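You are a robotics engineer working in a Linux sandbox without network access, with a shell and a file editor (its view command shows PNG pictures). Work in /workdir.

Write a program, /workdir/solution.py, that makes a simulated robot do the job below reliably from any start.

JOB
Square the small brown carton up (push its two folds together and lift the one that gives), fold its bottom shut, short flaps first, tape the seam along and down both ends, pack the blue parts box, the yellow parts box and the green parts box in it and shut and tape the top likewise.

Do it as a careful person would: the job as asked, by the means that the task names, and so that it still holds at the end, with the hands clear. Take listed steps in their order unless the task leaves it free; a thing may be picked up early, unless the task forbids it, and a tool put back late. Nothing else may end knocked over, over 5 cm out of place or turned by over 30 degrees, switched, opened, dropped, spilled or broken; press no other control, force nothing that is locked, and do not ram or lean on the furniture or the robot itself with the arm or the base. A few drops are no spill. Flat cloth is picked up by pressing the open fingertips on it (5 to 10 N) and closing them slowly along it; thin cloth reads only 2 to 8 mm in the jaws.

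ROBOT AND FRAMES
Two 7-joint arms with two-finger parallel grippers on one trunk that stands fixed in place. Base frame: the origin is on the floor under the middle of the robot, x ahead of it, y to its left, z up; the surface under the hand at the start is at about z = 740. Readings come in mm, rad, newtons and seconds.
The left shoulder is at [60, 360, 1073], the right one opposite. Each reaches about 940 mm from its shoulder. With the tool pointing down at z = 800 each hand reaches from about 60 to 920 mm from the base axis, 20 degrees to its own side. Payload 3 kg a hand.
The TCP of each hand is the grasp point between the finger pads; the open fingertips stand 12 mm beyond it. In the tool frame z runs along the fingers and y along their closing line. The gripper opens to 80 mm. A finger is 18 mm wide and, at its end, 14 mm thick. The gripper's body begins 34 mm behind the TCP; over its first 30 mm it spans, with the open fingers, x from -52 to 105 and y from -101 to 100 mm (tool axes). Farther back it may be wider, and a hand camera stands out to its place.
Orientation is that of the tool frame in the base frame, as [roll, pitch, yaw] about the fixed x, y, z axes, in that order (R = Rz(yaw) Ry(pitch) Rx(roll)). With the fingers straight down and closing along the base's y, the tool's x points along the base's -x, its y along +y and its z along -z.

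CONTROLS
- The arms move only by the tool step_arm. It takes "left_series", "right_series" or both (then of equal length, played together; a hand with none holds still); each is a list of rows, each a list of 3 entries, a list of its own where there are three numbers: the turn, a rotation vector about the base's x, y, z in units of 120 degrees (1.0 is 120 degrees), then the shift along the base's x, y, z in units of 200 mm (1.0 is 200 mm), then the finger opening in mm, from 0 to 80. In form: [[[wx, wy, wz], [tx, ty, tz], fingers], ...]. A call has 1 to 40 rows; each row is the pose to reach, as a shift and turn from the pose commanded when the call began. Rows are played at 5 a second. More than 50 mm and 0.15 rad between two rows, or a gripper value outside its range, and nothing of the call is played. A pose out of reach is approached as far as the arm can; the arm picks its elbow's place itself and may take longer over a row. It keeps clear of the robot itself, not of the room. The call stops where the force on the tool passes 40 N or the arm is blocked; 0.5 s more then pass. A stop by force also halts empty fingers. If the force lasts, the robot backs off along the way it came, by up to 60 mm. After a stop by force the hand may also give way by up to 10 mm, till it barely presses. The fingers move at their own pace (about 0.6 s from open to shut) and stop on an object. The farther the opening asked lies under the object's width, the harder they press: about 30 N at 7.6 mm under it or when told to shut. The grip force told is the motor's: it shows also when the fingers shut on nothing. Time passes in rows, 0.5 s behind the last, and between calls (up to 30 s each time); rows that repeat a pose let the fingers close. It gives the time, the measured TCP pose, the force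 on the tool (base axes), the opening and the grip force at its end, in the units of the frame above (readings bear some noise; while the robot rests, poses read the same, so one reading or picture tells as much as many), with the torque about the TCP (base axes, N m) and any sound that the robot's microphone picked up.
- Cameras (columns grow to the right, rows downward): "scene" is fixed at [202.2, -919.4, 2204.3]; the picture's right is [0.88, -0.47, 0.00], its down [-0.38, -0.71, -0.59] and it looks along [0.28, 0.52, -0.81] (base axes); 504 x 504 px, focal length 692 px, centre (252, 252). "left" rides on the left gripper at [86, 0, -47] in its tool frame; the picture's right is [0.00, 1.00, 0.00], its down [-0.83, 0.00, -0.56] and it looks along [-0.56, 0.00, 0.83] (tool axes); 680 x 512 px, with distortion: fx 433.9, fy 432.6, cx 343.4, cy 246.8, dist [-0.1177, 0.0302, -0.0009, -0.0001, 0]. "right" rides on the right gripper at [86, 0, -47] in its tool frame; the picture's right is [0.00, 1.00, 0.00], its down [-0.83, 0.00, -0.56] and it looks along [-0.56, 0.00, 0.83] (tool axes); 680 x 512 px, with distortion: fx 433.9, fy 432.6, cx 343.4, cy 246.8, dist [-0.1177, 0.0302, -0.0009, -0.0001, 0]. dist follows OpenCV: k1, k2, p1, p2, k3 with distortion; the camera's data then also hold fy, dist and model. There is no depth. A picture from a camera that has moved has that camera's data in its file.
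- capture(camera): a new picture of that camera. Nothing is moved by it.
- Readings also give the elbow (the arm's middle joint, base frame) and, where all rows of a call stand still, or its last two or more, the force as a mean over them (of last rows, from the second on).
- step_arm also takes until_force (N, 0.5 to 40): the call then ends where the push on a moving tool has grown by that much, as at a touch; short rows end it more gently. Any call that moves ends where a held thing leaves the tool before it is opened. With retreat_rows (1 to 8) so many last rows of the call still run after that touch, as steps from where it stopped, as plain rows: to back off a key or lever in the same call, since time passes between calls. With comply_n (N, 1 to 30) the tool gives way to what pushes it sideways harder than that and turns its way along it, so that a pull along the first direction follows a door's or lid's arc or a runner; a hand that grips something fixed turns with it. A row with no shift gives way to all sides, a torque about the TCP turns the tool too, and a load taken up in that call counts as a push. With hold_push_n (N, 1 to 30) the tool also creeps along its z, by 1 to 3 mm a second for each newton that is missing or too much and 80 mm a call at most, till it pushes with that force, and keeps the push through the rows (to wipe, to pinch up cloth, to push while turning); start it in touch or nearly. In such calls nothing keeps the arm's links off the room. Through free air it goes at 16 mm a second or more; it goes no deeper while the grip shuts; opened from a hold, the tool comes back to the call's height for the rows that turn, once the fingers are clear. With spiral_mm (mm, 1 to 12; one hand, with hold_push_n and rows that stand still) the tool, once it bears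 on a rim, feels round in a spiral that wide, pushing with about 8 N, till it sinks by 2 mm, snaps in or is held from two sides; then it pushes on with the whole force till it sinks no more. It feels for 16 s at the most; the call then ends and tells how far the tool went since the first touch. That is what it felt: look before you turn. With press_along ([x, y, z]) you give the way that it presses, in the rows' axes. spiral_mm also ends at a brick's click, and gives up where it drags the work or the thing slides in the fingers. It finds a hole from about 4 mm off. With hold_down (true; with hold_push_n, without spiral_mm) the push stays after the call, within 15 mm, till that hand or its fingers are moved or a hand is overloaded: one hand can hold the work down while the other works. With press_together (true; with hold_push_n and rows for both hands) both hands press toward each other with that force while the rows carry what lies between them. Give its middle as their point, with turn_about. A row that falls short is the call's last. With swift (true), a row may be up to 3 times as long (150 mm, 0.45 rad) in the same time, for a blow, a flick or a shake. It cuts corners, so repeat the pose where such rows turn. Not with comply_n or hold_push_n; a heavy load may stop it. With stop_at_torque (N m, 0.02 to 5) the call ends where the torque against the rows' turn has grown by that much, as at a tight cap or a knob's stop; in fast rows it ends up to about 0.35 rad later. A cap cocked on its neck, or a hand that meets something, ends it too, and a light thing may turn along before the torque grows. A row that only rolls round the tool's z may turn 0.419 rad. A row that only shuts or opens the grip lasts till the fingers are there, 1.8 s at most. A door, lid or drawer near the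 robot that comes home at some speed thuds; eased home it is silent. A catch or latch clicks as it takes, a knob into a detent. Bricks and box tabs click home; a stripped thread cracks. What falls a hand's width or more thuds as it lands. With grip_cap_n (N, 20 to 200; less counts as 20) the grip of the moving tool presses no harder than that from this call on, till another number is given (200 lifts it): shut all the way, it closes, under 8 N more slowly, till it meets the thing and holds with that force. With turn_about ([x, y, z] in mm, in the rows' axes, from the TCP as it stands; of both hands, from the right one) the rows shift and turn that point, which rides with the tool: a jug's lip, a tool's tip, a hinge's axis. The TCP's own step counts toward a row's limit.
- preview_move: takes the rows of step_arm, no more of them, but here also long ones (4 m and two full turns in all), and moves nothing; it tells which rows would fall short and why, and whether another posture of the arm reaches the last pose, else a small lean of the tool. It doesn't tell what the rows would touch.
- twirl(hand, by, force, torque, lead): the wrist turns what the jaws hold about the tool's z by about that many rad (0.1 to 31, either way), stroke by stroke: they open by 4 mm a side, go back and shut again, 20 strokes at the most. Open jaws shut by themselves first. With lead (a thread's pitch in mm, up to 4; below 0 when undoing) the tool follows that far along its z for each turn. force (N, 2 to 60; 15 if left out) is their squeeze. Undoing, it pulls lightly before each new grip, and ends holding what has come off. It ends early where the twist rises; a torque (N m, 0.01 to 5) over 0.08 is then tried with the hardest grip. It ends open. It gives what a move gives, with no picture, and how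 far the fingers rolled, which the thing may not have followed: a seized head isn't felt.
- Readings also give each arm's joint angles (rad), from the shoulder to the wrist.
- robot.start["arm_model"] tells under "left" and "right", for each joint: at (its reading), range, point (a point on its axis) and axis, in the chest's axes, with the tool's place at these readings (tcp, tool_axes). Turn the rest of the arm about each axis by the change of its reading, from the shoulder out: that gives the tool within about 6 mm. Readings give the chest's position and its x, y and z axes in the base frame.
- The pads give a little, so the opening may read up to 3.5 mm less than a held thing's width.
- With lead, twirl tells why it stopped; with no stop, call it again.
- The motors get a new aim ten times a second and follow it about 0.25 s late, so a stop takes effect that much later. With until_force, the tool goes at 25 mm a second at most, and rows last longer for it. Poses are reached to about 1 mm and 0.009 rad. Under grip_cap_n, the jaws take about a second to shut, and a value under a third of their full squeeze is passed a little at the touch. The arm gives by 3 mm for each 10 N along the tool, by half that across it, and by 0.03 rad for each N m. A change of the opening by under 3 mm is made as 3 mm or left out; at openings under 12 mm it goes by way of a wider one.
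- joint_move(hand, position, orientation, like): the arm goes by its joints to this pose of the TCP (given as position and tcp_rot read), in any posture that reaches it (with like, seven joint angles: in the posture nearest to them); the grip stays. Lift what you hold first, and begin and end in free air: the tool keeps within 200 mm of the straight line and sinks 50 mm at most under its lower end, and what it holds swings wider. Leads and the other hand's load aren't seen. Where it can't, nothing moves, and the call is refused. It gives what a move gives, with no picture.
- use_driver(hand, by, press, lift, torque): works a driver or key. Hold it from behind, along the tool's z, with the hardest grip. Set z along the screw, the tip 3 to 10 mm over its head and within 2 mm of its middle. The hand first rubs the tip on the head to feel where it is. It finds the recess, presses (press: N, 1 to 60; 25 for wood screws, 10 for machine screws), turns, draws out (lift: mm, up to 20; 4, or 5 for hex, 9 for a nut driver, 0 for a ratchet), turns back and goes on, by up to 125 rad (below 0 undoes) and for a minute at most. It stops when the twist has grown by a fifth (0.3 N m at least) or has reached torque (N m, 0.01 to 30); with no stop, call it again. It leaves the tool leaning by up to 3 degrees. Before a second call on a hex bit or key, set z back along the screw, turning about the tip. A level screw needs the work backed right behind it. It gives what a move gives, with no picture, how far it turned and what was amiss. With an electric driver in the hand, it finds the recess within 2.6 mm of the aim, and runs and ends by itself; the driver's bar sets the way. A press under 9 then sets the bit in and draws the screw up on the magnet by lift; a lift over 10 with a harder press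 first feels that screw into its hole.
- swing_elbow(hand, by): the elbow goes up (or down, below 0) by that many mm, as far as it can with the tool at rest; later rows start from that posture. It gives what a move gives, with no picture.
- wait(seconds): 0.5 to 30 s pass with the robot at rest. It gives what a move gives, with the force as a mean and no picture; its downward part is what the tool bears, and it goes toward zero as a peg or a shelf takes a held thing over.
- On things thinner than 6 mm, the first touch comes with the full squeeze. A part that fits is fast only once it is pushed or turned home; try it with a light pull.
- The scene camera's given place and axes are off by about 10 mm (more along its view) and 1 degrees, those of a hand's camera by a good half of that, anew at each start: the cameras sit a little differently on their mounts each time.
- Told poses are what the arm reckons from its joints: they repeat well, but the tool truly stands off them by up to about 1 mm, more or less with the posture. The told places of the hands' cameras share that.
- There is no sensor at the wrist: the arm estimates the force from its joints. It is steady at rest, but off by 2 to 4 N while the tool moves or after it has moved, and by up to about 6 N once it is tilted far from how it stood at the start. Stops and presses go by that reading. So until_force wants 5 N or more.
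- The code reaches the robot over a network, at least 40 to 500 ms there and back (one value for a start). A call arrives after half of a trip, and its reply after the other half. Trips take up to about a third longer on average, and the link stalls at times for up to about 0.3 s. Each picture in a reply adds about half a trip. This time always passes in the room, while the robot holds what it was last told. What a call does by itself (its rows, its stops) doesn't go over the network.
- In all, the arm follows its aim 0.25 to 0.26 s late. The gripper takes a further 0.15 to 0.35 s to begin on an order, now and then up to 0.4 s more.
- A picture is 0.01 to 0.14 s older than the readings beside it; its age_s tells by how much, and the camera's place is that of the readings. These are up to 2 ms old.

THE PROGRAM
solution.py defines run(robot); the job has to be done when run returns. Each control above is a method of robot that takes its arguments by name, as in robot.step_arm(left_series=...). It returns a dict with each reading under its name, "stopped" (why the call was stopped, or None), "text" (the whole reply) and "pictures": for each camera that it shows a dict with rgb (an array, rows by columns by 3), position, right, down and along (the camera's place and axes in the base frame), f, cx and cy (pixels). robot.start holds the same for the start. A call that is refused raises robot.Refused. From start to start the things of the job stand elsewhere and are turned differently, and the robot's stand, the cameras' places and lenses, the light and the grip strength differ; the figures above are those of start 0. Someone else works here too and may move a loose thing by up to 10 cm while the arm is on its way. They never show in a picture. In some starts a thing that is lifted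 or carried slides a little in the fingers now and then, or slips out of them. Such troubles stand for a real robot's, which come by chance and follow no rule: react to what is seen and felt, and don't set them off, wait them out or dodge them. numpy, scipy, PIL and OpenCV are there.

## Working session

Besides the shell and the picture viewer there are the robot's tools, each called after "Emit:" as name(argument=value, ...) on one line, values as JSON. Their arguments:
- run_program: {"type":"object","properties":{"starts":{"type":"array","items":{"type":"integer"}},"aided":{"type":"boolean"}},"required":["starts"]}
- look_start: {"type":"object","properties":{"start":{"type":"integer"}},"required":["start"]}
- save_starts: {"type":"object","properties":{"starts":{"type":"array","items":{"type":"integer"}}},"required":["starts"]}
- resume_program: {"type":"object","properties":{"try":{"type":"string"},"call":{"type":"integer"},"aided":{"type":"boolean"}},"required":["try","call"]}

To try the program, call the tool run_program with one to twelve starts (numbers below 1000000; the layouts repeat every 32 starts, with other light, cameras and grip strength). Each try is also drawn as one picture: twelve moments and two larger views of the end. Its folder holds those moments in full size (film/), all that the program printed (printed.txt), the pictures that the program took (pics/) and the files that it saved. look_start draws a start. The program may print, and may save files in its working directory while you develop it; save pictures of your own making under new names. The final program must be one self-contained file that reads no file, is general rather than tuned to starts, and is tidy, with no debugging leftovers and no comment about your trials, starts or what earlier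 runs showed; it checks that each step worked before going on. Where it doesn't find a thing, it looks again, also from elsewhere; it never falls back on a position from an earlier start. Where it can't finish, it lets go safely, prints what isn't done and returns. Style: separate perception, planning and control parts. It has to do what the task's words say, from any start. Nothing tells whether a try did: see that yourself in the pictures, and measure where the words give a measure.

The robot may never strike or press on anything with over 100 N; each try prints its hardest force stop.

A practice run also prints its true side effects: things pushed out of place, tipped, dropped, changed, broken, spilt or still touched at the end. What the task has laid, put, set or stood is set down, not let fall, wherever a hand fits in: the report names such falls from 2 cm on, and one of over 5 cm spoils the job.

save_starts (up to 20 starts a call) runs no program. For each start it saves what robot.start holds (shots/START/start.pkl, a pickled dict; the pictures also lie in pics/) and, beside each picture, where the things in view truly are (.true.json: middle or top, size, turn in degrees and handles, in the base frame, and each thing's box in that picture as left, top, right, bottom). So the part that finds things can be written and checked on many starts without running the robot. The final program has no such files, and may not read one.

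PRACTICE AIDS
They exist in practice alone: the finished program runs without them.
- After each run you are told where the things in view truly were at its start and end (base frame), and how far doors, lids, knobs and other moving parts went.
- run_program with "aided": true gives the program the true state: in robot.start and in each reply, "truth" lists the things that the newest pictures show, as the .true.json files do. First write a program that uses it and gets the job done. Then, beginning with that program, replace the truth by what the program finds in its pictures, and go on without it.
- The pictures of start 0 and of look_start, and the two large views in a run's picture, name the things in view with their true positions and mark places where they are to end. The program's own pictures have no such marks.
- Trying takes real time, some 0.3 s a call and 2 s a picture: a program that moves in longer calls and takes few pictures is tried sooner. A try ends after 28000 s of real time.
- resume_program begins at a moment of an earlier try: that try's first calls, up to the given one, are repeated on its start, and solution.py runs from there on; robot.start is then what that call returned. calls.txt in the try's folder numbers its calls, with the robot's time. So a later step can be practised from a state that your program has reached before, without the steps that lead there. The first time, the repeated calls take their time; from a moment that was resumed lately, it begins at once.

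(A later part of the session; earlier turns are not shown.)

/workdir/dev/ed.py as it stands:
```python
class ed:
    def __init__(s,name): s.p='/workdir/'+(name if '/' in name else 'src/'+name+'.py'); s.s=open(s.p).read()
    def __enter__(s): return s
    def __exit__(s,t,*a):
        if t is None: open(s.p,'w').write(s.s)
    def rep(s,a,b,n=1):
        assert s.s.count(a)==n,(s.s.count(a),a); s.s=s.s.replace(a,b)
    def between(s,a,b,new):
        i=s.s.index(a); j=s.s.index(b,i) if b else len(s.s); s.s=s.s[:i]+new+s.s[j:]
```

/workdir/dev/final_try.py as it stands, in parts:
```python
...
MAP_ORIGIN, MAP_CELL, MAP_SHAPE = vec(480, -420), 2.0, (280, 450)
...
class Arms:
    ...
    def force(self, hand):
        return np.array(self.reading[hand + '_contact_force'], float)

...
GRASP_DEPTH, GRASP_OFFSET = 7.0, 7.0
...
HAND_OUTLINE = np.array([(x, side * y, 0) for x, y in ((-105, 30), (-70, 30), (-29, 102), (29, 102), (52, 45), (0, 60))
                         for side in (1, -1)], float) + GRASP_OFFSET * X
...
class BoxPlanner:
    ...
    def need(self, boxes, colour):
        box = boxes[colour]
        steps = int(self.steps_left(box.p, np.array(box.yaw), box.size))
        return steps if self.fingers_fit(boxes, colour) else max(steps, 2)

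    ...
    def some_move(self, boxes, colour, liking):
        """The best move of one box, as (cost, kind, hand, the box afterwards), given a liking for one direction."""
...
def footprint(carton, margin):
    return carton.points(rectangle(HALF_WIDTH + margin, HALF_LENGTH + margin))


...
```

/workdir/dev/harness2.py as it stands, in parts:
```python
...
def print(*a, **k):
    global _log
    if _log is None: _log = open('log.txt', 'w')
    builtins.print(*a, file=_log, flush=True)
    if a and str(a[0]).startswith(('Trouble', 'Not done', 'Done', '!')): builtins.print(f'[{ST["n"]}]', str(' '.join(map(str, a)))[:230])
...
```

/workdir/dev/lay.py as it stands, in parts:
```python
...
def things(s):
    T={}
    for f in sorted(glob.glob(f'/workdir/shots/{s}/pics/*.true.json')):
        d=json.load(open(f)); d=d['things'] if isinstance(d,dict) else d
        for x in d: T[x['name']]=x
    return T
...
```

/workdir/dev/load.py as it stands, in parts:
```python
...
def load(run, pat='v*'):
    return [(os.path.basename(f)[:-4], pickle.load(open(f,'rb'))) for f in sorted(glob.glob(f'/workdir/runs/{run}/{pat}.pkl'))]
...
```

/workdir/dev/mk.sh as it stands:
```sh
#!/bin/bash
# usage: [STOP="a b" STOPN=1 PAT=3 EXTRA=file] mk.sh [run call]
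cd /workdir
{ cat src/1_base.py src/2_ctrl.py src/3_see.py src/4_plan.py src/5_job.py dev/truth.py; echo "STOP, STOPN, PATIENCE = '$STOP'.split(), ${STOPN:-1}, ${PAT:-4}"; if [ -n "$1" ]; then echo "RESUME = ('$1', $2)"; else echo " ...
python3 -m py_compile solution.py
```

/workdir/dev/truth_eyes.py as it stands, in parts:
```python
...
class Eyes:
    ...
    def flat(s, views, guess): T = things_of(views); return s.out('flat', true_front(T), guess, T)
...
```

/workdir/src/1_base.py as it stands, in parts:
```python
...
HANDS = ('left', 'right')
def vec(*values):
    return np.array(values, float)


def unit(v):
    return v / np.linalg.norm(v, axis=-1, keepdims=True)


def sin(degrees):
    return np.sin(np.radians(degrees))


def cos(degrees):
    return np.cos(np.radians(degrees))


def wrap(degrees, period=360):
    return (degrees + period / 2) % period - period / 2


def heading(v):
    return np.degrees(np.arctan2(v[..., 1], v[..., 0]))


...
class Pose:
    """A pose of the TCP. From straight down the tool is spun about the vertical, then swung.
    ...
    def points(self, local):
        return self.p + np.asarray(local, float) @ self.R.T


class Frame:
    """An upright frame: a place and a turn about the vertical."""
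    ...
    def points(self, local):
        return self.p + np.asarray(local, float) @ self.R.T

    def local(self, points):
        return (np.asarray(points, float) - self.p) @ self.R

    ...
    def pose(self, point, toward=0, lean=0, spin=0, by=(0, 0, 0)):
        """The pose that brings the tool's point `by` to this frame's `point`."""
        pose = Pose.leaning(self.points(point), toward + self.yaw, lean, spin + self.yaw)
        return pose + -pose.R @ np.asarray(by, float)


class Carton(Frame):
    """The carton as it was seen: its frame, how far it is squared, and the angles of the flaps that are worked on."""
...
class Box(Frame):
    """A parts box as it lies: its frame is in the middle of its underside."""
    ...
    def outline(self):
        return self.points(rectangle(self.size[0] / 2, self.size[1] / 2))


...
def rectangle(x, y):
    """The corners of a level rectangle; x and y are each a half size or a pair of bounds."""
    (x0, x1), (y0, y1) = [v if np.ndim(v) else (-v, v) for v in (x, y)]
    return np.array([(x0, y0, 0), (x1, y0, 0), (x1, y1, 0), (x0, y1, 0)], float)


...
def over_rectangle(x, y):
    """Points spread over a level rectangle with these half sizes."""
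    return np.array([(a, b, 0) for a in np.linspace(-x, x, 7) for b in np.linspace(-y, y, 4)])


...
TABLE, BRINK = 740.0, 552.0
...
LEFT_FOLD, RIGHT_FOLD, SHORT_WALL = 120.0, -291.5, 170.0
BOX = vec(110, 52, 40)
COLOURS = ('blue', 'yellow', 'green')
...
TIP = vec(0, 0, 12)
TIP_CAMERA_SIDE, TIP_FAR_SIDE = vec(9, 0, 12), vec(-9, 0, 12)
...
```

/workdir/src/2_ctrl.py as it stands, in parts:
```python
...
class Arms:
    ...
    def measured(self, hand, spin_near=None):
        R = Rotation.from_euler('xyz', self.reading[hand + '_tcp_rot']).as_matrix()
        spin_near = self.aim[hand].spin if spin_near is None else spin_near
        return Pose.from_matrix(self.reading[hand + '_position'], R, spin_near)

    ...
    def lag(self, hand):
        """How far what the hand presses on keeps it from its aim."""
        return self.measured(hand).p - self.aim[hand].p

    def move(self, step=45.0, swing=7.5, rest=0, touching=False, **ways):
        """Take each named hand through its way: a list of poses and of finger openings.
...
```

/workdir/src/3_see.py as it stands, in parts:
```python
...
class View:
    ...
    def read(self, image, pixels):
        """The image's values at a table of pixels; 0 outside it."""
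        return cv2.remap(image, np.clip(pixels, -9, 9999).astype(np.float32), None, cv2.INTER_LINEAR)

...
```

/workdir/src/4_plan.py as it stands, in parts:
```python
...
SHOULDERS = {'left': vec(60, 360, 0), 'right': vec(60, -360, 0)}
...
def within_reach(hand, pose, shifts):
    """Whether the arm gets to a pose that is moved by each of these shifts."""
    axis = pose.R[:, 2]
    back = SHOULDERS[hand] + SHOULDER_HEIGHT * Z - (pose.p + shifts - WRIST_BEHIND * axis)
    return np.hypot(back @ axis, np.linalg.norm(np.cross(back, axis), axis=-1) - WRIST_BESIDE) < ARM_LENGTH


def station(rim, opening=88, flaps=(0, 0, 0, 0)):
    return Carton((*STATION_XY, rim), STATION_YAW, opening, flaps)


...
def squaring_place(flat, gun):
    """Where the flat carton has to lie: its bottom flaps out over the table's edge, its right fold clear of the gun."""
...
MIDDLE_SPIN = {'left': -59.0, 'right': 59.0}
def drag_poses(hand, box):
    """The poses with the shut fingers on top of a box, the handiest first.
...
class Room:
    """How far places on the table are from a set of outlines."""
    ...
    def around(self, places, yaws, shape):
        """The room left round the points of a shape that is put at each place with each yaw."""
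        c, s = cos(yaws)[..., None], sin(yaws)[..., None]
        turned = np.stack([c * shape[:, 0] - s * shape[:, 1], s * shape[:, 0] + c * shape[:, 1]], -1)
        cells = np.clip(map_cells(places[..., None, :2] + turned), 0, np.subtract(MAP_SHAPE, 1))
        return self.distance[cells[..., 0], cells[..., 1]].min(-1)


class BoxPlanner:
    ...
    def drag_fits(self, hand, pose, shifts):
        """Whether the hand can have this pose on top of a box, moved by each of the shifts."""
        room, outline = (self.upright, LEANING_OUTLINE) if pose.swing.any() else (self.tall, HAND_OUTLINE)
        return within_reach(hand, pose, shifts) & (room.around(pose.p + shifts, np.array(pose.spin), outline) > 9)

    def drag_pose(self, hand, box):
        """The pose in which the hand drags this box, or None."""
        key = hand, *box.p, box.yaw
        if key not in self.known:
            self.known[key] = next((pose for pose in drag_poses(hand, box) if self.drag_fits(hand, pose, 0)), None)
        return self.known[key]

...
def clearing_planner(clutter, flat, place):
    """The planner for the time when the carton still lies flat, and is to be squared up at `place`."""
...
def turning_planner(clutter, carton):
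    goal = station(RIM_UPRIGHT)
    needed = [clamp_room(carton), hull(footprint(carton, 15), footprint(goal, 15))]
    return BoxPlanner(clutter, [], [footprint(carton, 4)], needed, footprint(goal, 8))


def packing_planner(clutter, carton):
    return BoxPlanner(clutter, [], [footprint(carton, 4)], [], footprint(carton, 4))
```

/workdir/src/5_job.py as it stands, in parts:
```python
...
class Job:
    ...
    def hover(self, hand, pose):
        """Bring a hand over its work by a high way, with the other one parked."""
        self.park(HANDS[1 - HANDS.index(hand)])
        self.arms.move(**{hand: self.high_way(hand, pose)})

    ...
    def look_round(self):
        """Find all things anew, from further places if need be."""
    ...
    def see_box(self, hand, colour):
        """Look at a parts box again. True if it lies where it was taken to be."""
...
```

```bash
cd /workdir; cat > dev/farprob.py <<'EOF'
import sys,time,pickle; sys.path.insert(0,'/workdir/dev')
for f in ('1_base','2_ctrl','4_plan'): exec(compile(open(f'/workdir/src/{f}.py').read(),f,'exec'))
from lay import things
rng=np.random.default_rng(0); res=[]
for s in range(32):
    T=things(s); c=T['small brown carton']; flat=Carton((*c['centre'][:2],740),c['yaw']+90,2)
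    boxes={k:Box((*T[k+' parts box']['centre'][:2],740),T[k+' parts box']['yaw'],BOX) for k in COLOURS}
    sh=380-T.get('red button',{'centre':[0,380]})['centre'][1]
    outl=[Frame((x,y-sh,0),a).points(rectangle(u,v)) for x,y,a,u,v in ((640,380,0,14,14),(765,360,5,56,25),(633,459,0,14,20),(699,465,0,11,15),(695,545,0,7,9),(620,555,0,14,14),(791,517,0,40,88))]+[rectangle((925,1100),(300-sh,900)),rectangle((920,1100),(-700,36-sh))]
    for k in COLOURS:
        room=Room(outl+[b.outline() for o,b in boxes.items() if o!=k]+[rectangle((0,BRINK),900)]+([flat.points(rectangle(138,(RIGHT_FOLD,LEFT_FOLD)))] if boxes[k].p[1]<flat.p[1]+200 else []))
        n=0
        for _ in range(3000):
            a=rng.uniform(0,360); b=Box(boxes[k].p+rng.uniform(50,100)*vec(cos(a),sin(a),0),boxes[k].yaw,BOX)
            if room.around(b.p,np.array(b.yaw),over_rectangle(55,26))>5:
                def dist(m): 
                    out=[]
                    for h in HANDS:
                        l=b.local(SHOULDERS[h])[:2]; half=BOX[:2]/2-m; out.append(np.linalg.norm(l-np.clip(l,-half,half)))
                    return min(out)
                res.append((s,dist(vec(17,22)),dist(vec(12,12)),dist(vec(6,6)),dist(vec(0,0)),min(np.linalg.norm((b.p-SHOULDERS[h])[:2]) for h in HANDS))); n+=1
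                if n==100: break
R=np.array(res); print(len(R))
for i,name in ((1,'17/22'),(2,'12'),(3,'6'),(4,'0'),(5,'centre')):
    print(name,{lim:round(100*(R[:,i]>lim).mean(),1) for lim in (890,898,903,914,925,940)})
EOF
python3 dev/farprob.py; python3 - <<'EOF'
import sys; sys.path.insert(0,'/workdir/dev')
for f in ('1_base','2_ctrl','4_plan'): exec(compile(open(f'/workdir/src/{f}.py').read(),f,'exec'))
for lean in (30,35,42,46,50,55):
    for L in (715,718):
        ARM_LENGTH=L
        print(lean,L,max(d for d in range(800,950) if within_reach('right',Frame((60+d,-360,740),0).pose(40*Z,0,lean,180,by=TIP_FAR_SIDE),0)),end='; ')
EOF
```

```text
9600
17/22 {890: np.float64(5.4), 898: np.float64(4.3), 903: np.float64(3.7), 914: np.float64(2.3), 925: np.float64(1.2), 940: np.float64(0.3)}
12 {890: np.float64(4.0), 898: np.float64(3.3), 903: np.float64(2.6), 914: np.float64(1.4), 925: np.float64(0.6), 940: np.float64(0.1)}
6 {890: np.float64(3.3), 898: np.float64(2.3), 903: np.float64(1.7), 914: np.float64(0.9), 925: np.float64(0.3), 940: np.float64(0.0)}
0 {890: np.float64(2.4), 898: np.float64(1.5), 903: np.float64(1.1), 914: np.float64(0.5), 925: np.float64(0.2), 940: np.float64(0.0)}
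centre {890: np.float64(9.7), 898: np.float64(8.5), 903: np.float64(7.5), 914: np.float64(5.6), 925: np.float64(4.2), 940: np.float64(2.3)}
30 715 878; 30 718 881; 35 715 887; 35 718 890; 42 715 896; 42 718 899; 46 715 899; 46 718 902; 50 715 901; 50 718 904; 55 715 900; 55 718 904; 
```

```bash
cd /workdir; cat > dev/x6.py <<'EOF'
def experiment(job):
    arms = job.arms
    job.look_round()
    def pull(hand, colour, d, lean, press, dist=30, off=0):
        box = job.boxes[colour]; out = box.p - SHOULDERS[hand]
        half = np.maximum(box.size / 2 - (d, d, 99), 0); spot = np.clip(box.local(SHOULDERS[hand]) * (1, 1, 0), -half, half) if off == 0 else vec(*off, 0) * half * -np.sign(out @ box.R)
        pose = Frame(box.points(spot), heading(out)).pose(box.size[2] * Z, 0, lean, np.copysign(180, MIDDLE_SPIN[hand]), by=TIP_FAR_SIDE)
        way = -unit(out * (1, 1, 0))
        if np.linalg.norm(arms.aim[hand].p - pose.p) > 200: job.hover(hand, pose + 110 * Z + 40 * way)
        arms.move(**{hand: [0, pose + 8 * Z]}, step=25, rest=1)
        e0 = arms.measured(hand).p - pose.p
        arms.move(**{hand: pose + -press * Z}, step=4, rest=1, touching=True)
        f = arms.force(hand); lag = arms.lag(hand)
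        arms.move(**{hand: pose + -press * Z + dist * way}, step=9, rest=1, touching=True)
        arms.move(**{hand: [pose + 12 * Z + dist * way, pose + 110 * Z + (dist + 40) * way]}, step=30)
        job.boxes[colour] = Box(box.p + dist * way, box.yaw, box.size)
        job.see_box(hand, colour); new = job.boxes[colour]
        print('!', colour, f'd{d} lean{lean} press{press} r{np.linalg.norm((box.points(spot) - SHOULDERS[hand])[:2]):.0f} rel{wrap(box.yaw - heading(out), 180):.0f}', 'e0', e0, 'F', f, 'lag', lag, 'went', round((new.p - box.p) @ way, 1), 'of', dist, 'turn', round(wrap(new.yaw - box.yaw, 180)))
    for a in [('right', 'yellow', 14, 50, 4.5, 20), ('right', 'yellow', 10, 50, 4.5, 20), ('right', 'yellow', 6, 50, 4.5, 20), ('right', 'yellow', 6, 50, 2.5, 20), ('right', 'yellow', 3, 50, 2.5, 20),
              ('right', 'green', 12, 50, 4.5, 20, (0, 1)), ('right', 'green', 6, 50, 4.5, 20, (0, 1)), ('right', 'green', 6, 50, 2.5, 20, (0, 1)), ('right', 'green', 6, 50, 2.5, 20, (1, 1))]:
        try: pull(*a)
        except Trouble as t: print('!', a, t)
EOF
EXTRA=dev/x6.py dev/mk.sh
```

```text
(no output)
```

Emit:
resume_program(try="078_start205", call=40, aided=true)

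```text
start 205: the program ran to its end; ended at 215 s after 66 calls; force stops 0; side effects: none; picture: runs/079_start205/film.png
truly, at the start (base frame, mm): small brown carton middle [672.0, -248.0, 742.0], turned -88.0 degrees; blue parts box middle [689.0, -22.0, 760.0], turned -152.0 degrees; small brown carton inside top [628.0, -250.0, 828.0], turned -88.0 degrees; yellow parts box middle [906.0, -98.0, 760.0], turned 19.0 degrees; green parts box middle [826.0, 21.0, 760.0], turned -26.0 degrees; small brown carton back bottom flap middle [584.0, -421.0, 752.0], turned to 0.0 degrees (shut 90.0, open 0.0); small brown carton right bottom flap middle [589.0, -456.0, 745.0], turned to -0.0 degrees (shut 90.0, open 0.0); red button middle [640.0, 180.0, 746.0], turned -90.0 degrees; small brown carton back wall middle [677.0, -418.0, 752.0], turned to 178.0 degrees (shut 90.0, open 0.0); small brown carton right wall middle [678.0, -453.0, 745.0], turned to 2.0 degrees (shut 90.0, open 0.0); small brown carton front bottom flap middle [579.0, -251.0, 742.0], turned to 0.0 degrees (shut 90.0, open 0.0); cream shaft socket middle [633.0, 259.0, 750.0], turned -80.0 degrees; small brown carton left bottom flap middle [581.0, -216.0, 749.0], turned to 0.0 degrees (shut 90.0, open 0.0); small brown carton left wall middle [671.0, -213.0, 749.0], turned to 2.0 degrees (shut 90.0, open 0.0); small brown carton back top flap middle [771.0, -415.0, 752.0], turned to 0.0 degrees (shut 90.0, open 0.0); blue upper shell middle [760.0, 160.0, 750.0], turned 5.0 degrees
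truly, at the end (base frame, mm): small brown carton middle [672.0, -248.0, 742.0], turned -88.0 degrees; blue parts box middle [620.0, 66.0, 760.0], turned -90.0 degrees; small brown carton inside top [628.0, -250.0, 828.0], turned -88.0 degrees; yellow parts box middle [959.0, -100.0, 760.0], turned 20.0 degrees; green parts box middle [813.0, 16.0, 760.0], turned -25.0 degrees; blue upper shell middle [760.0, 160.0, 750.0], turned 5.0 degrees; red button middle [640.0, 180.0, 746.0], turned -90.0 degrees; small brown carton left wall middle [671.0, -213.0, 749.0], turned to 2.0 degrees (shut 90.0, open 0.0); small brown carton left top flap middle [761.0, -210.0, 749.0], turned to 0.0 degrees (shut 90.0, open 0.0); small brown carton left bottom flap middle [581.0, -216.0, 749.0], turned to 0.0 degrees (shut 90.0, open 0.0); small brown carton front top flap middle [766.0, -245.0, 742.0], turned to 0.0 degrees (shut 90.0, open 0.0); small brown carton front bottom flap middle [579.0, -251.0, 742.0], turned to 0.0 degrees (shut 90.0, open 0.0); white catch middle [699.0, 265.0, 745.0], turned -105.0 degrees; cream shaft socket middle [633.0, 259.0, 750.0], turned -80.0 degrees; yellow lock block middle [620.0, 355.0, 748.0], turned -70.0 degrees; steel spring middle [695.0, 345.0, 744.0], turned -90.0 degrees
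truly, parts that move: small brown carton back bottom flap turns from 90 (shut) to 0 (open) degrees: 0 at the start, 0 to 0 on the way, 0 at the end; small brown carton right bottom flap turns from 90 (shut) to 0 (open) degrees: -0 at the start, -0 to -0 on the way, -0 at the end; small brown carton back wall turns from 90 (shut) to 0 (open) degrees: 178 at the start, 178 to 178 on the way, 178 at the end; small brown carton right wall turns from 90 (shut) to 0 (open) degrees: 2 at the start, 2 to 2 on the way, 2 at the end; small brown carton front bottom flap turns from 90 (shut) to 0 (open) degrees: 0 at the start, 0 to 0 on the way, 0 at the end; small brown carton left bottom flap turns from 90 (shut) to 0 (open) degrees: 0 at the start, 0 to 0 on the way, 0 at the end; small brown carton left wall turns from 90 (shut) to 0 (open) degrees: 2 at the start, 2 to 2 on the way, 2 at the end; small brown carton back top flap turns from 90 (shut) to 0 (open) degrees: 0 at the start, 0 to 0 on the way, 0 at the end
[26] ! yellow d14 lean50 press4.5 r901 rel4 e0 [ 0.  -0.4  8.2] F [ 2.2 -1.2  6.3] lag [0.9 0.4 4.8] went 1.7 of 20 turn 0
[31] ! yellow d10 lean50 press4.5 r895 rel4 e0 [0.2 0.2 8.3] F [ 1.6 -0.5  4.2] lag [ 1.2 -0.2  4.8] went 3.1 of 20 turn 0
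[36] ! yellow d6 lean50 press4.5 r887 rel4 e0 [-0.  -0.6  7.5] F [1.7 0.3 6.3] lag [0.6 0.9 5. ] went 0.0 of 20 turn 0
[41] ! yellow d6 lean50 press2.5 r887 rel4 e0 [0.1 0.8 7.8] F [ 0.9 -0.1  3.9] lag [ 0.5 -0.5  2.8] went 0.1 of 20 turn 0
[46] ! yellow d3 lean50 press2.5 r884 rel4 e0 [0.  1.3 8.1] F [ 2.8 -0.5  3.9] lag [ 0.9 -0.7  3. ] went 0.1 of 20 turn 0
[51] ! green d12 lean50 press4.5 r845 rel-52 e0 [-0.6 -0.3  7.3] F [ 1.  -0.5  6. ] lag [1.  0.4 4.7] went 0.2 of 20 turn 0
[56] ! green d6 lean50 press4.5 r840 rel-52 e0 [-0.2 -0.7  8.3] F [ 1.1 -1.1  6.4] lag [1.1 1.5 4.9] went 7.1 of 20 turn 0
[61] ! green d6 lean50 press2.5 r833 rel-52 e0 [-0.3 -0.5  8.5] F [ 3.4 -0.2  3.1] lag [1.3 0.9 2.9] went 6.2 of 20 turn 0
[66] ! green d6 lean50 press2.5 r797 rel-52 e0 [0.2 0.7 8.4] F [ 2.4 -0.3  4.6] lag [0.2 0.5 2.9] went 0.1 of 20 turn 0
```

```bash
cd /workdir; python3 - <<'EOF'
import re
s=open('dev/x6.py').read()
i=s.index("    for a in [("); j=s.index("        try: pull")
s=s[:i]+"""    for a in [('right', 'yellow', 10, 42, 4.5, 20), ('right', 'yellow', 6, 42, 4.5, 20), ('right', 'yellow', 3, 42, 4.5, 20), ('right', 'yellow', 3, 42, 2, 20), ('right', 'yellow', 12, 45, 4.5, 20),
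              ('right', 'green', 12, 42, 4.5, 20, (0, 1)), ('right', 'green', 6, 42, 4.5, 20, (0, 1)), ('right', 'green', 6, 42, 2, 20, (0, 1)), ('right', 'green', 6, 42, 4.5, 20, (1, 1))]:
"""+s[j:]
open('dev/x6.py','w').write(s)
EOF
EXTRA=dev/x6.py dev/mk.sh
```

```text
(no output)
```

Emit:
resume_program(try="078_start205", call=40, aided=true)

```text
start 205: the program ran to its end; ended at 216 s after 66 calls; force stops 0; side effects: none; picture: runs/080_start205/film.png
truly, at the start (base frame, mm): small brown carton middle [672.0, -248.0, 742.0], turned -88.0 degrees; blue parts box middle [689.0, -22.0, 760.0], turned -152.0 degrees; small brown carton inside top [628.0, -250.0, 828.0], turned -88.0 degrees; yellow parts box middle [906.0, -98.0, 760.0], turned 19.0 degrees; green parts box middle [826.0, 21.0, 760.0], turned -26.0 degrees; small brown carton back bottom flap middle [584.0, -421.0, 752.0], turned to 0.0 degrees (shut 90.0, open 0.0); small brown carton right bottom flap middle [589.0, -456.0, 745.0], turned to -0.0 degrees (shut 90.0, open 0.0); red button middle [640.0, 180.0, 746.0], turned -90.0 degrees; small brown carton back wall middle [677.0, -418.0, 752.0], turned to 178.0 degrees (shut 90.0, open 0.0); small brown carton right wall middle [678.0, -453.0, 745.0], turned to 2.0 degrees (shut 90.0, open 0.0); small brown carton front bottom flap middle [579.0, -251.0, 742.0], turned to 0.0 degrees (shut 90.0, open 0.0); cream shaft socket middle [633.0, 259.0, 750.0], turned -80.0 degrees; small brown carton left bottom flap middle [581.0, -216.0, 749.0], turned to 0.0 degrees (shut 90.0, open 0.0); small brown carton left wall middle [671.0, -213.0, 749.0], turned to 2.0 degrees (shut 90.0, open 0.0); small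 brown carton back top flap middle [771.0, -415.0, 752.0], turned to 0.0 degrees (shut 90.0, open 0.0); blue upper shell middle [760.0, 160.0, 750.0], turned 5.0 degrees
truly, at the end (base frame, mm): small brown carton middle [672.0, -248.0, 742.0], turned -88.0 degrees; blue parts box middle [620.0, 66.0, 760.0], turned -90.0 degrees; small brown carton inside top [628.0, -250.0, 828.0], turned -88.0 degrees; yellow parts box middle [910.0, -113.0, 760.0], turned 20.0 degrees; green parts box middle [768.0, -9.0, 760.0], turned -30.0 degrees; small brown carton left wall middle [671.0, -213.0, 749.0], turned to 2.0 degrees (shut 90.0, open 0.0); small brown carton left top flap middle [761.0, -210.0, 749.0], turned to 0.0 degrees (shut 90.0, open 0.0); blue upper shell middle [760.0, 160.0, 750.0], turned 5.0 degrees; small brown carton left bottom flap middle [581.0, -216.0, 749.0], turned to 0.0 degrees (shut 90.0, open 0.0); red button middle [640.0, 180.0, 746.0], turned -90.0 degrees; small brown carton front top flap middle [766.0, -245.0, 742.0], turned to 0.0 degrees (shut 90.0, open 0.0); small brown carton front bottom flap middle [579.0, -251.0, 742.0], turned to 0.0 degrees (shut 90.0, open 0.0); cream shaft socket middle [633.0, 259.0, 750.0], turned -80.0 degrees; white catch middle [699.0, 265.0, 745.0], turned -105.0 degrees; yellow lock block middle [620.0, 355.0, 748.0], turned -70.0 degrees; steel spring middle [695.0, 345.0, 744.0], turned -90.0 degrees
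truly, parts that move: small brown carton back bottom flap turns from 90 (shut) to 0 (open) degrees: 0 at the start, 0 to 0 on the way, 0 at the end; small brown carton right bottom flap turns from 90 (shut) to 0 (open) degrees: -0 at the start, -0 to -0 on the way, -0 at the end; small brown carton back wall turns from 90 (shut) to 0 (open) degrees: 178 at the start, 178 to 178 on the way, 178 at the end; small brown carton right wall turns from 90 (shut) to 0 (open) degrees: 2 at the start, 2 to 2 on the way, 2 at the end; small brown carton front bottom flap turns from 90 (shut) to 0 (open) degrees: 0 at the start, 0 to 0 on the way, 0 at the end; small brown carton left bottom flap turns from 90 (shut) to 0 (open) degrees: 0 at the start, 0 to 0 on the way, 0 at the end; small brown carton left wall turns from 90 (shut) to 0 (open) degrees: 2 at the start, 2 to 2 on the way, 2 at the end; small brown carton back top flap turns from 90 (shut) to 0 (open) degrees: 0 at the start, 0 to 0 on the way, 0 at the end
[26] ! moved yellow [964. -99. 760.] -> [ 944. -104.  760.] tilt 0 in ?
[26] ! yellow d10 lean42 press4.5 r896 rel4 e0 [-0.1  0.1  7.7] F [ 0.1 -1.8  7.9] lag [1.3 0.6 5. ] went 20.5 of 20 turn 0
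[31] ! yellow d6 lean42 press4.5 r872 rel4 e0 [-0.2  0.1  7. ] F [ 0.  -2.1  6.6] lag [0.4 0.6 4.7] went 5.5 of 20 turn -1
[36] ! yellow d3 lean42 press4.5 r863 rel3 e0 [-0.   0.6  8.6] F [-0.3 -1.1  7.7] lag [0.4 0.1 4.9] went 5.2 of 20 turn 0
[41] ! yellow d3 lean42 press2 r858 rel3 e0 [0.5 0.6 8.6] F [2.3 0.3 3.7] lag [-0.1 -0.2  2.2] went 5.3 of 20 turn 1
[46] ! moved yellow [ 928. -108.  760.] -> [ 910. -113.  760.] tilt 0 in ?
[46] ! yellow d12 lean45 press4.5 r862 rel4 e0 [-0.3 -0.1  7.6] F [ 0.5 -2.7  7.7] lag [ 0.3 -0.   4.7] went 19.2 of 20 turn 0
[51] ! moved green  [826.  21. 760.] -> [809.  12. 760.] tilt 0 in ?
[51] ! green d12 lean42 press4.5 r845 rel-52 e0 [-0.2 -0.4  8.4] F [-0.6 -2.4  6.2] lag [1.2 0.4 4.9] went 19.3 of 20 turn 0
[56] ! moved green  [809.  12. 760.] -> [791.   4. 760.] tilt 0 in ?
[56] ! green d6 lean42 press4.5 r821 rel-53 e0 [ 0.3 -0.2  8.6] F [ 1.6 -2.8  7.5] lag [ 0.3 -0.3  4.9] went 19.5 of 20 turn 0
[61] ! moved green  [791.   4. 760.] -> [774.  -5. 760.] tilt 0 in ?
[61] ! green d6 lean42 press2 r802 rel-53 e0 [ 0.6 -0.2  8.3] F [ 2.5 -1.1  2. ] lag [0.6 0.3 2.6] went 19.2 of 20 turn -1
[66] ! green d6 lean42 press4.5 r754 rel-53 e0 [0.  0.1 7.7] F [-0.4 -1.3  6.2] lag [0.  0.4 4.7] went 6.5 of 20 turn -4
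```

```bash
cd /workdir; cat > /tmp/e.py <<'EOF'
import sys; sys.path.insert(0, '/workdir/dev')
from ed import ed
with ed('4_plan') as f:
    f.between("def drag_poses(hand, box):", "\n\nSTEP_COSTS", '''def leaning_poses(hand, box, margins):
    """Poses with the shut fingers on top of a box, each as near to the robot as a margin from its edges allows.

    The hand leans away from its shoulder, no more than its fingertips still grip at.
    """
    out = (box.p - SHOULDERS[hand]) * (1, 1, 0)
    lean, half_turn = np.interp(np.linalg.norm(out), [740, 880, 920], [8, 42, 44]), np.copysign(180, MIDDLE_SPIN[hand])
    for margin in margins:
        free = np.append(np.maximum(box.size[:2] / 2 - margin, 0), 0)
        spot = Frame(box.points(np.clip(-150 * unit(out) @ box.R, -free, free)), heading(out))
        yield spot.pose(box.size[2] * Z, 0, lean, half_turn, by=TIP_FAR_SIDE)


def firm_drag_poses(hand, box):
    """The poses that drag a box surely, the handiest first. Where there is no room to lean, the hand stands upright."""
    yield from leaning_poses(hand, box, np.linspace(box.size[:2] / 2, (17, 22), 9))
    for spin in sorted(range(-140, 141, 14), key=abs):
        yield Pose(box.p + box.size[2] * Z + TIP, spin=heading(box.p - SHOULDERS[hand]) + MIDDLE_SPIN[hand] + spin)


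def edge_drag_poses(hand, box):
    """The poses for a box that lies all but out of reach. It may tip under them and come only a little way."""
    return leaning_poses(hand, box, np.linspace((15, 19), (3, 3), 9))
''')
    f.between("    def drag_pose(self, hand, box):", "    def steps_left", '''    def drag_poses(self, box):
        """The hands that can drag this box, each with its pose."""
        key = *box.p, box.yaw
        if key not in self.known:
            for poses in (firm_drag_poses, edge_drag_poses):
                first = {hand: next((pose for pose in poses(hand, box) if self.drag_fits(hand, pose, 0)), None)
                         for hand in HANDS}
                self.known[key] = {hand: pose for hand, pose in first.items() if pose}
                if self.known[key]:
                    break
        return self.known[key]

''')
    f.rep("""free & self.drag_fits(hand, self.drag_pose(hand, box), shifts).all(0))
                        for hand in HANDS if self.drag_pose(hand, box)]""", """free & self.drag_fits(hand, pose, shifts).all(0))
                        for hand, pose in self.drag_poses(box).items()]""")
    f.rep("1073.0, 715.0,", "1073.0, 716.0,")
with ed('5_job') as f:
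    f.rep("""        arms, start, pose = self.arms, self.boxes[colour], planner.drag_pose(hand, self.boxes[colour])
""", """        arms, start = self.arms, self.boxes[colour]
        pose = planner.drag_poses(start).get(hand)
""")
EOF
python3 /tmp/e.py; cat > dev/plantest2.py <<'EOF'
import sys,time,pickle; sys.path.insert(0,'/workdir/dev')
for f in ('1_base','2_ctrl','4_plan'): exec(compile(open(f'/workdir/src/{f}.py').read(),f,'exec'))
from lay import things
G=pickle.load(open('/workdir/dev/guns.pkl','rb'))
def trial(seed,s,verbose=False):
    rng=np.random.default_rng(seed*100+s); T=things(s)
    c=T['small brown carton']; flat=Carton((*c['centre'][:2],740),c['yaw']+90,2); gun=Frame((G[s][0]-10,G[s][1],769),G[s][2] if abs(G[s][2])<40 else 5)
    boxes={k:Box((*T[k+' parts box']['centre'][:2],740),T[k+' parts box']['yaw'],BOX) for k in COLOURS}
    sh=380-T.get('red button',{'centre':[0,380]})['centre'][1]
    outl=[Frame((x,y-sh,0),a).points(rectangle(u,v)) for x,y,a,u,v in ((640,380,0,14,14),(765,360,5,56,25),(633,459,0,14,20),(699,465,0,11,15),(695,545,0,7,9),(620,555,0,14,14),(791,517,0,40,88))]+[rectangle((925,1100),(300-sh,900)),rectangle((920,1100),(-700,36-sh))]
    clutter=Room(outl).distance==0
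    S=dict(victim=rng.choice(COLOURS),skip=int(rng.choice([0,0,1])),line='')
    def disturb(k,planner):
        if k!=S['victim']: return False
        if S['skip']: S['skip']-=1; return False
        S['victim']=None; free=planner.room(boxes,k)
        for _ in range(50):
            a=rng.uniform(0,360); b=Box(boxes[k].p+rng.uniform(50,100)*vec(cos(a),sin(a),0),boxes[k].yaw,BOX)
            if free.around(b.p,np.array(b.yaw),over_rectangle(55,26))>6:
                boxes[k]=b; S['line']+=f'!{k[0]} '; return True
    place=squaring_place(flat,gun)
    def do(planner,allowed):
        S['planner']=planner; S['allowed']=allowed
        for n in range(8):
            plan=planner.plan(boxes,allowed)
            if not plan: return
            for k,kind,hand,b in plan:
                if disturb(k,planner): break
                S['line']+=f'{k[0]}:{kind[0]}{hand[0]} '
                boxes[k]=Box(b.p+np.r_[rng.normal(0,1.5,2),0],b.yaw+rng.normal(0,2 if kind=='drag' else 1),b.size)
        S['line']+='LOOP '
    try:
        do(clearing_planner(clutter,flat,place),dict.fromkeys(COLOURS,2)); S['line']+='| '
        do(turning_planner(clutter,Frame((680,-220,923),76)),dict.fromkeys(COLOURS,2)); S['line']+='| '
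        for k in COLOURS:
            P=packing_planner(clutter,station(0)); do(P,{k:0})
            if disturb(k,P): do(P,{k:0})
            del boxes[k]; S['line']+='/ '
    except Trouble as e:
        def near(b,h): l=b.local(SHOULDERS[h])[:2]; return round(np.linalg.norm(l-np.clip(l,-BOX[:2]/2,BOX[:2]/2)))
        S['line']+='FAIL '+str({k[0]:(b.p[:2].round().astype(int).tolist(),round(wrap(b.yaw,180)),[near(b,h) for h in HANDS]) for k,b in boxes.items()})
    S['boxes']=boxes; S['clutter']=clutter
    return S
if __name__=='__main__':
    for seed in map(int,sys.argv[1:]):
        for s in range(32):
            t=time.time(); print(seed,s,trial(seed,s)['line'],f'{time.time()-t:.0f}s',flush=True)
EOF
export OMP_NUM_THREADS=1; (timeout 560 python3 dev/plantest2.py 1 2 3 4 5 > /tmp/pa.txt &  timeout 560 python3 dev/plantest2.py 6 7 8 9 10 > /tmp/pb.txt; wait); cat /tmp/pa.txt /tmp/pb.txt | wc -l; cat /tmp/pa.txt /tmp/pb.txt | grep -E "FAIL|LOOP"
```

```text
183
1 10 g:dl b:dl | | g:ll b:dl b:dl / y:ll !y FAIL {'y': ([779, -68], 60, [810, 717]), 'g': ([610, 21], 89, [597, 616])} 69s
3 7 b:ll y:ll !g FAIL {'b': ([609, 175], 90, [539, 710]), 'y': ([798, 148], 1, [708, 836]), 'g': ([949, 43], 79, [912, 923])} 76s
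6 15 y:ll | | / y:ll / g:dl !g FAIL {'g': ([636, -68], -16, [657, 588])} 53s
7 13 g:dl b:ll !y FAIL {'b': ([596, 19], 87, [586, 602]), 'y': ([985, -80], 19, [968, 911]), 'g': ([654, 102], -26, [592, 706])} 83s
```

```bash
cd /workdir; cat > /tmp/e.py <<'EOF'
import sys; sys.path.insert(0, '/workdir/dev')
from ed import ed
with ed('4_plan') as f:
    f.between("def firm_drag_poses(hand, box):", "\n\nSTEP_COSTS", '''def upright_poses(hand, box, spots):
    """Poses with the shut fingers straight down on these spots of a box's top, with any spin."""
    middle = heading(box.p - SHOULDERS[hand]) + MIDDLE_SPIN[hand]
    for spot, spin in itertools.product(spots, sorted(range(-140, 141, 10), key=abs)):
        yield Pose(box.points(spot) + box.size[2] * Z + TIP, spin=middle + spin)


def firm_drag_poses(hand, box):
    """The poses that drag a box surely, the handiest first."""
    yield from leaning_poses(hand, box, np.linspace(box.size[:2] / 2, (17, 22), 9))
    yield from upright_poses(hand, box, [(0, 0, 0)])


def edge_drag_poses(hand, box):
    """The poses for a box that is all but out of reach, or close by the carton. It may come only a little way."""
    yield from leaning_poses(hand, box, np.linspace((15, 19), (3, 3), 9))
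    for share in np.linspace(0.2, 1, 5):
        yield from upright_poses(hand, box, share * rectangle(*box.size[:2] / 2 - 4))
''')
    f.rep("""                         for side in (1, -1)], float) + GRASP_OFFSET * X
""", """                         for side in (1, -1)], float)
""")
    f.rep("(tall.around(places, spin, HAND_OUTLINE) > 10)", "(tall.around(places, spin, HAND_OUTLINE + GRASP_OFFSET * X) > 10)")
    f.rep("np.array(pose.spin), outline) > 9)", "np.array(pose.spin), outline) > 7)")
EOF
python3 /tmp/e.py; python3 dev/final.py dev/final_try.py; cat > /tmp/t.py <<'EOF'
import sys; sys.path.insert(0,'/workdir/dev')
exec(open('/workdir/dev/plantest2.py').read().split("if __name__")[0])
for a in ((1,10),(6,15)):
    t=time.time(); print(a,trial(*a)['line'],time.time()-t)
# map of where one lone box can be fetched from while the carton stands
P=packing_planner(np.zeros(MAP_SHAPE,bool),station(0)); fp=Room([footprint(station(0),0)])
for yaw in (-10,35,80,125):
    print('yaw',yaw)
    for y in range(-20,-131,-12):
        row=''
        for x in range(580,901,16):
            b=Box((x,y,740),yaw,BOX)
            if fp.around(b.p,np.array(b.yaw),over_rectangle(55,26))<5: row+=' '; continue
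            if P.need({'blue':b},'blue')<=1: row+='.'; continue
            m=P.some_move({'blue':b},'blue',np.zeros(3)); row+='X' if m is None else m[1][0]
        print(f'{y:5d}',row)
EOF
python3 /tmp/t.py
```

```text
unused []
2134 lines; {120: 0, 130: 0, 140: 0}
(1, 10) g:dl b:dl | | g:ll b:dl b:dl / y:ll !y FAIL {'y': ([779, -68], 60, [810, 717]), 'g': ([610, 21], 89, [597, 616])} 95.96427941322327
(6, 15) y:ll | | / y:ll / g:dl !g g:dl /  2.318528890609741
yaw -10
  -20 Xdddddddddddddddddddd
  -32 Xdddddddddddddddddddd
  -44 XXddddddddddddddddddd
  -56 XXddddddddddddddddddd
  -68 XXdddddddddddddddXXdd
  -80    dXXXdddddddXddXXXd
  -92        XXXXddXXXdXXXd
 -104            XXXXXXXXXX
 -116                XXXXXX
 -128                    XX
yaw 35
  -20 Xddddddd....ddddddddd
  -32 XXddddddddddddddddddd
  -44 XXddddddddddddddddddd
  -56 X    ddddddddddXXdXXX
  -68          ddXddXXXXXXX
  -80              XXXXXXXX
  -92                  XXXX
 -104                  XXXX
 -116                   XXX
 -128                   XXX
yaw 80
  -20 ..........d.ddddddddd
  -32 d.........ddddddddddd
  -44 ddddd.....ddddddddddX
  -56     ddddddddddddddddX
  -68          dddddddddddX
  -80              dddddddX
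  -92                  ddXX
 -104                  ddXX
 -116                  XdXX
 -128                  XXXX
yaw 125
  -20 dddddddd....ddddddddd
  -32 Xdddddddddddddddddddd
  -44  Xddddddddddddddddddd
  -56      dddddddddddddddd
  -68          ddddddddXddd
  -80               XddXddd
  -92               dXXXXdX
 -104                XXXXXX
 -116                 XXXXX
 -128                 XXXXX
```

```bash
cd /workdir; cat > /tmp/e.py <<'EOF'
import sys; sys.path.insert(0, '/workdir/dev')
from ed import ed
with ed('4_plan') as f:
    f.rep("""        behind, brink = rectangle((905, 1200), 900), rectangle((0, BRINK), 900)
        self.clutter, self.fixed = clutter, [*lying, *standing, brink]
""", """        behind = rectangle((905, 1200), 900)
        self.clutter, self.fixed, self.brink = clutter, [*lying, *standing], Room([rectangle((0, BRINK), 900)])
""")
    f.rep("""            gaps = room.around(places, np.array(yaw), outline)
""", """            gaps = np.minimum(*(own.around(places, np.array(yaw), outline) for own in (room, self.brink)))
""")
EOF
python3 /tmp/e.py; cat > /tmp/t.py <<'EOF'
import sys; sys.path.insert(0,'/workdir/dev')
exec(open('/workdir/dev/plantest2.py').read().split("if __name__")[0])
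P=packing_planner(np.zeros(MAP_SHAPE,bool),station(0))
B={'yellow':Box((779,-68,740),60,BOX),'green':Box((610,21,740),89,BOX)}
print(P.need(B,'yellow'),{h:(p.p,p.spin,p.swing) for h,p in P.drag_poses(B['yellow']).items()})
print(P.some_move(B,'yellow',np.zeros(3)))
print(Room([footprint(station(0),0)]).around(B['yellow'].p,np.array(60),over_rectangle(55,26)))
for share in np.linspace(0,1,6):
  for spot in share*rectangle(51,22):
    q=B['yellow'].points(spot)
    print(spot[:2],q[:2].round(),[(h[0],bool(within_reach(h,Pose(q+52*Z),0)),max(P.tall.around(q,np.array(heading(q-SHOULDERS[h])+MIDDLE_SPIN[h]+s),HAND_OUTLINE) for s in range(-140,141,10)).round()) for h in HANDS])
EOF
python3 /tmp/t.py
```

```text
4 {'right': (array([787.91051178, -61.36654088, 792.        ]), 211.10303559424335, array([0., 0.]))}
None
11.46
[-0. -0.] [779. -68.] [('l', False, np.float32(14.0)), ('r', True, np.float32(0.0))]
[ 0. -0.] [779. -68.] [('l', False, np.float32(14.0)), ('r', True, np.float32(0.0))]
[0. 0.] [779. -68.] [('l', False, np.float32(14.0)), ('r', True, np.float32(0.0))]
[-0.  0.] [779. -68.] [('l', False, np.float32(14.0)), ('r', True, np.float32(0.0))]
[-10.2  -4.4] [778. -79.] [('l', False, np.float32(4.0)), ('r', True, np.float32(0.0))]
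[10.2 -4.4] [788. -61.] [('l', False, np.float32(13.0)), ('r', True, np.float32(8.0))]
[10.2  4.4] [780. -57.] [('l', False, np.float32(17.0)), ('r', True, np.float32(8.0))]
[-10.2   4.4] [770. -75.] [('l', False, np.float32(6.0)), ('r', True, np.float32(0.0))]
[-20.4  -8.8] [776. -90.] [('l', False, np.float32(0.0)), ('r', True, np.float32(0.0))]
[20.4 -8.8] [797. -55.] [('l', False, np.float32(10.0)), ('r', True, np.float32(8.0))]
[20.4  8.8] [782. -46.] [('l', False, np.float32(23.0)), ('r', True, np.float32(20.0))]
[-20.4   8.8] [761. -81.] [('l', False, np.float32(0.0)), ('r', True, np.float32(0.0))]
[-30.6 -13.2] [ 775. -101.] [('l', False, np.float32(0.0)), ('r', True, np.float32(0.0))]
[ 30.6 -13.2] [806. -48.] [('l', False, np.float32(10.0)), ('r', False, np.float32(8.0))]
[30.6 13.2] [783. -35.] [('l', False, np.float32(23.0)), ('r', True, np.float32(23.0))]
[-30.6  13.2] [752. -88.] [('l', False, np.float32(0.0)), ('r', True, np.float32(0.0))]
[-40.8 -17.6] [ 774. -112.] [('l', False, np.float32(0.0)), ('r', True, np.float32(0.0))]
[ 40.8 -17.6] [815. -41.] [('l', False, np.float32(17.0)), ('r', False, np.float32(15.0))]
[40.8 17.6] [784. -24.] [('l', False, np.float32(21.0)), ('r', True, np.float32(23.0))]
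[-40.8  17.6] [743. -95.] [('l', False, np.float32(0.0)), ('r', True, np.float32(0.0))]
[-51. -22.] [ 773. -123.] [('l', False, np.float32(0.0)), ('r', True, np.float32(0.0))]
[ 51. -22.] [824. -35.] [('l', False, np.float32(11.0)), ('r', False, np.float32(15.0))]
[51. 22.] [785. -13.] [('l', False, np.float32(27.0)), ('r', False, np.float32(26.0))]
[-51.  22.] [ 734. -101.] [('l', False, np.float32(0.0)), ('r', True, np.float32(0.0))]
```

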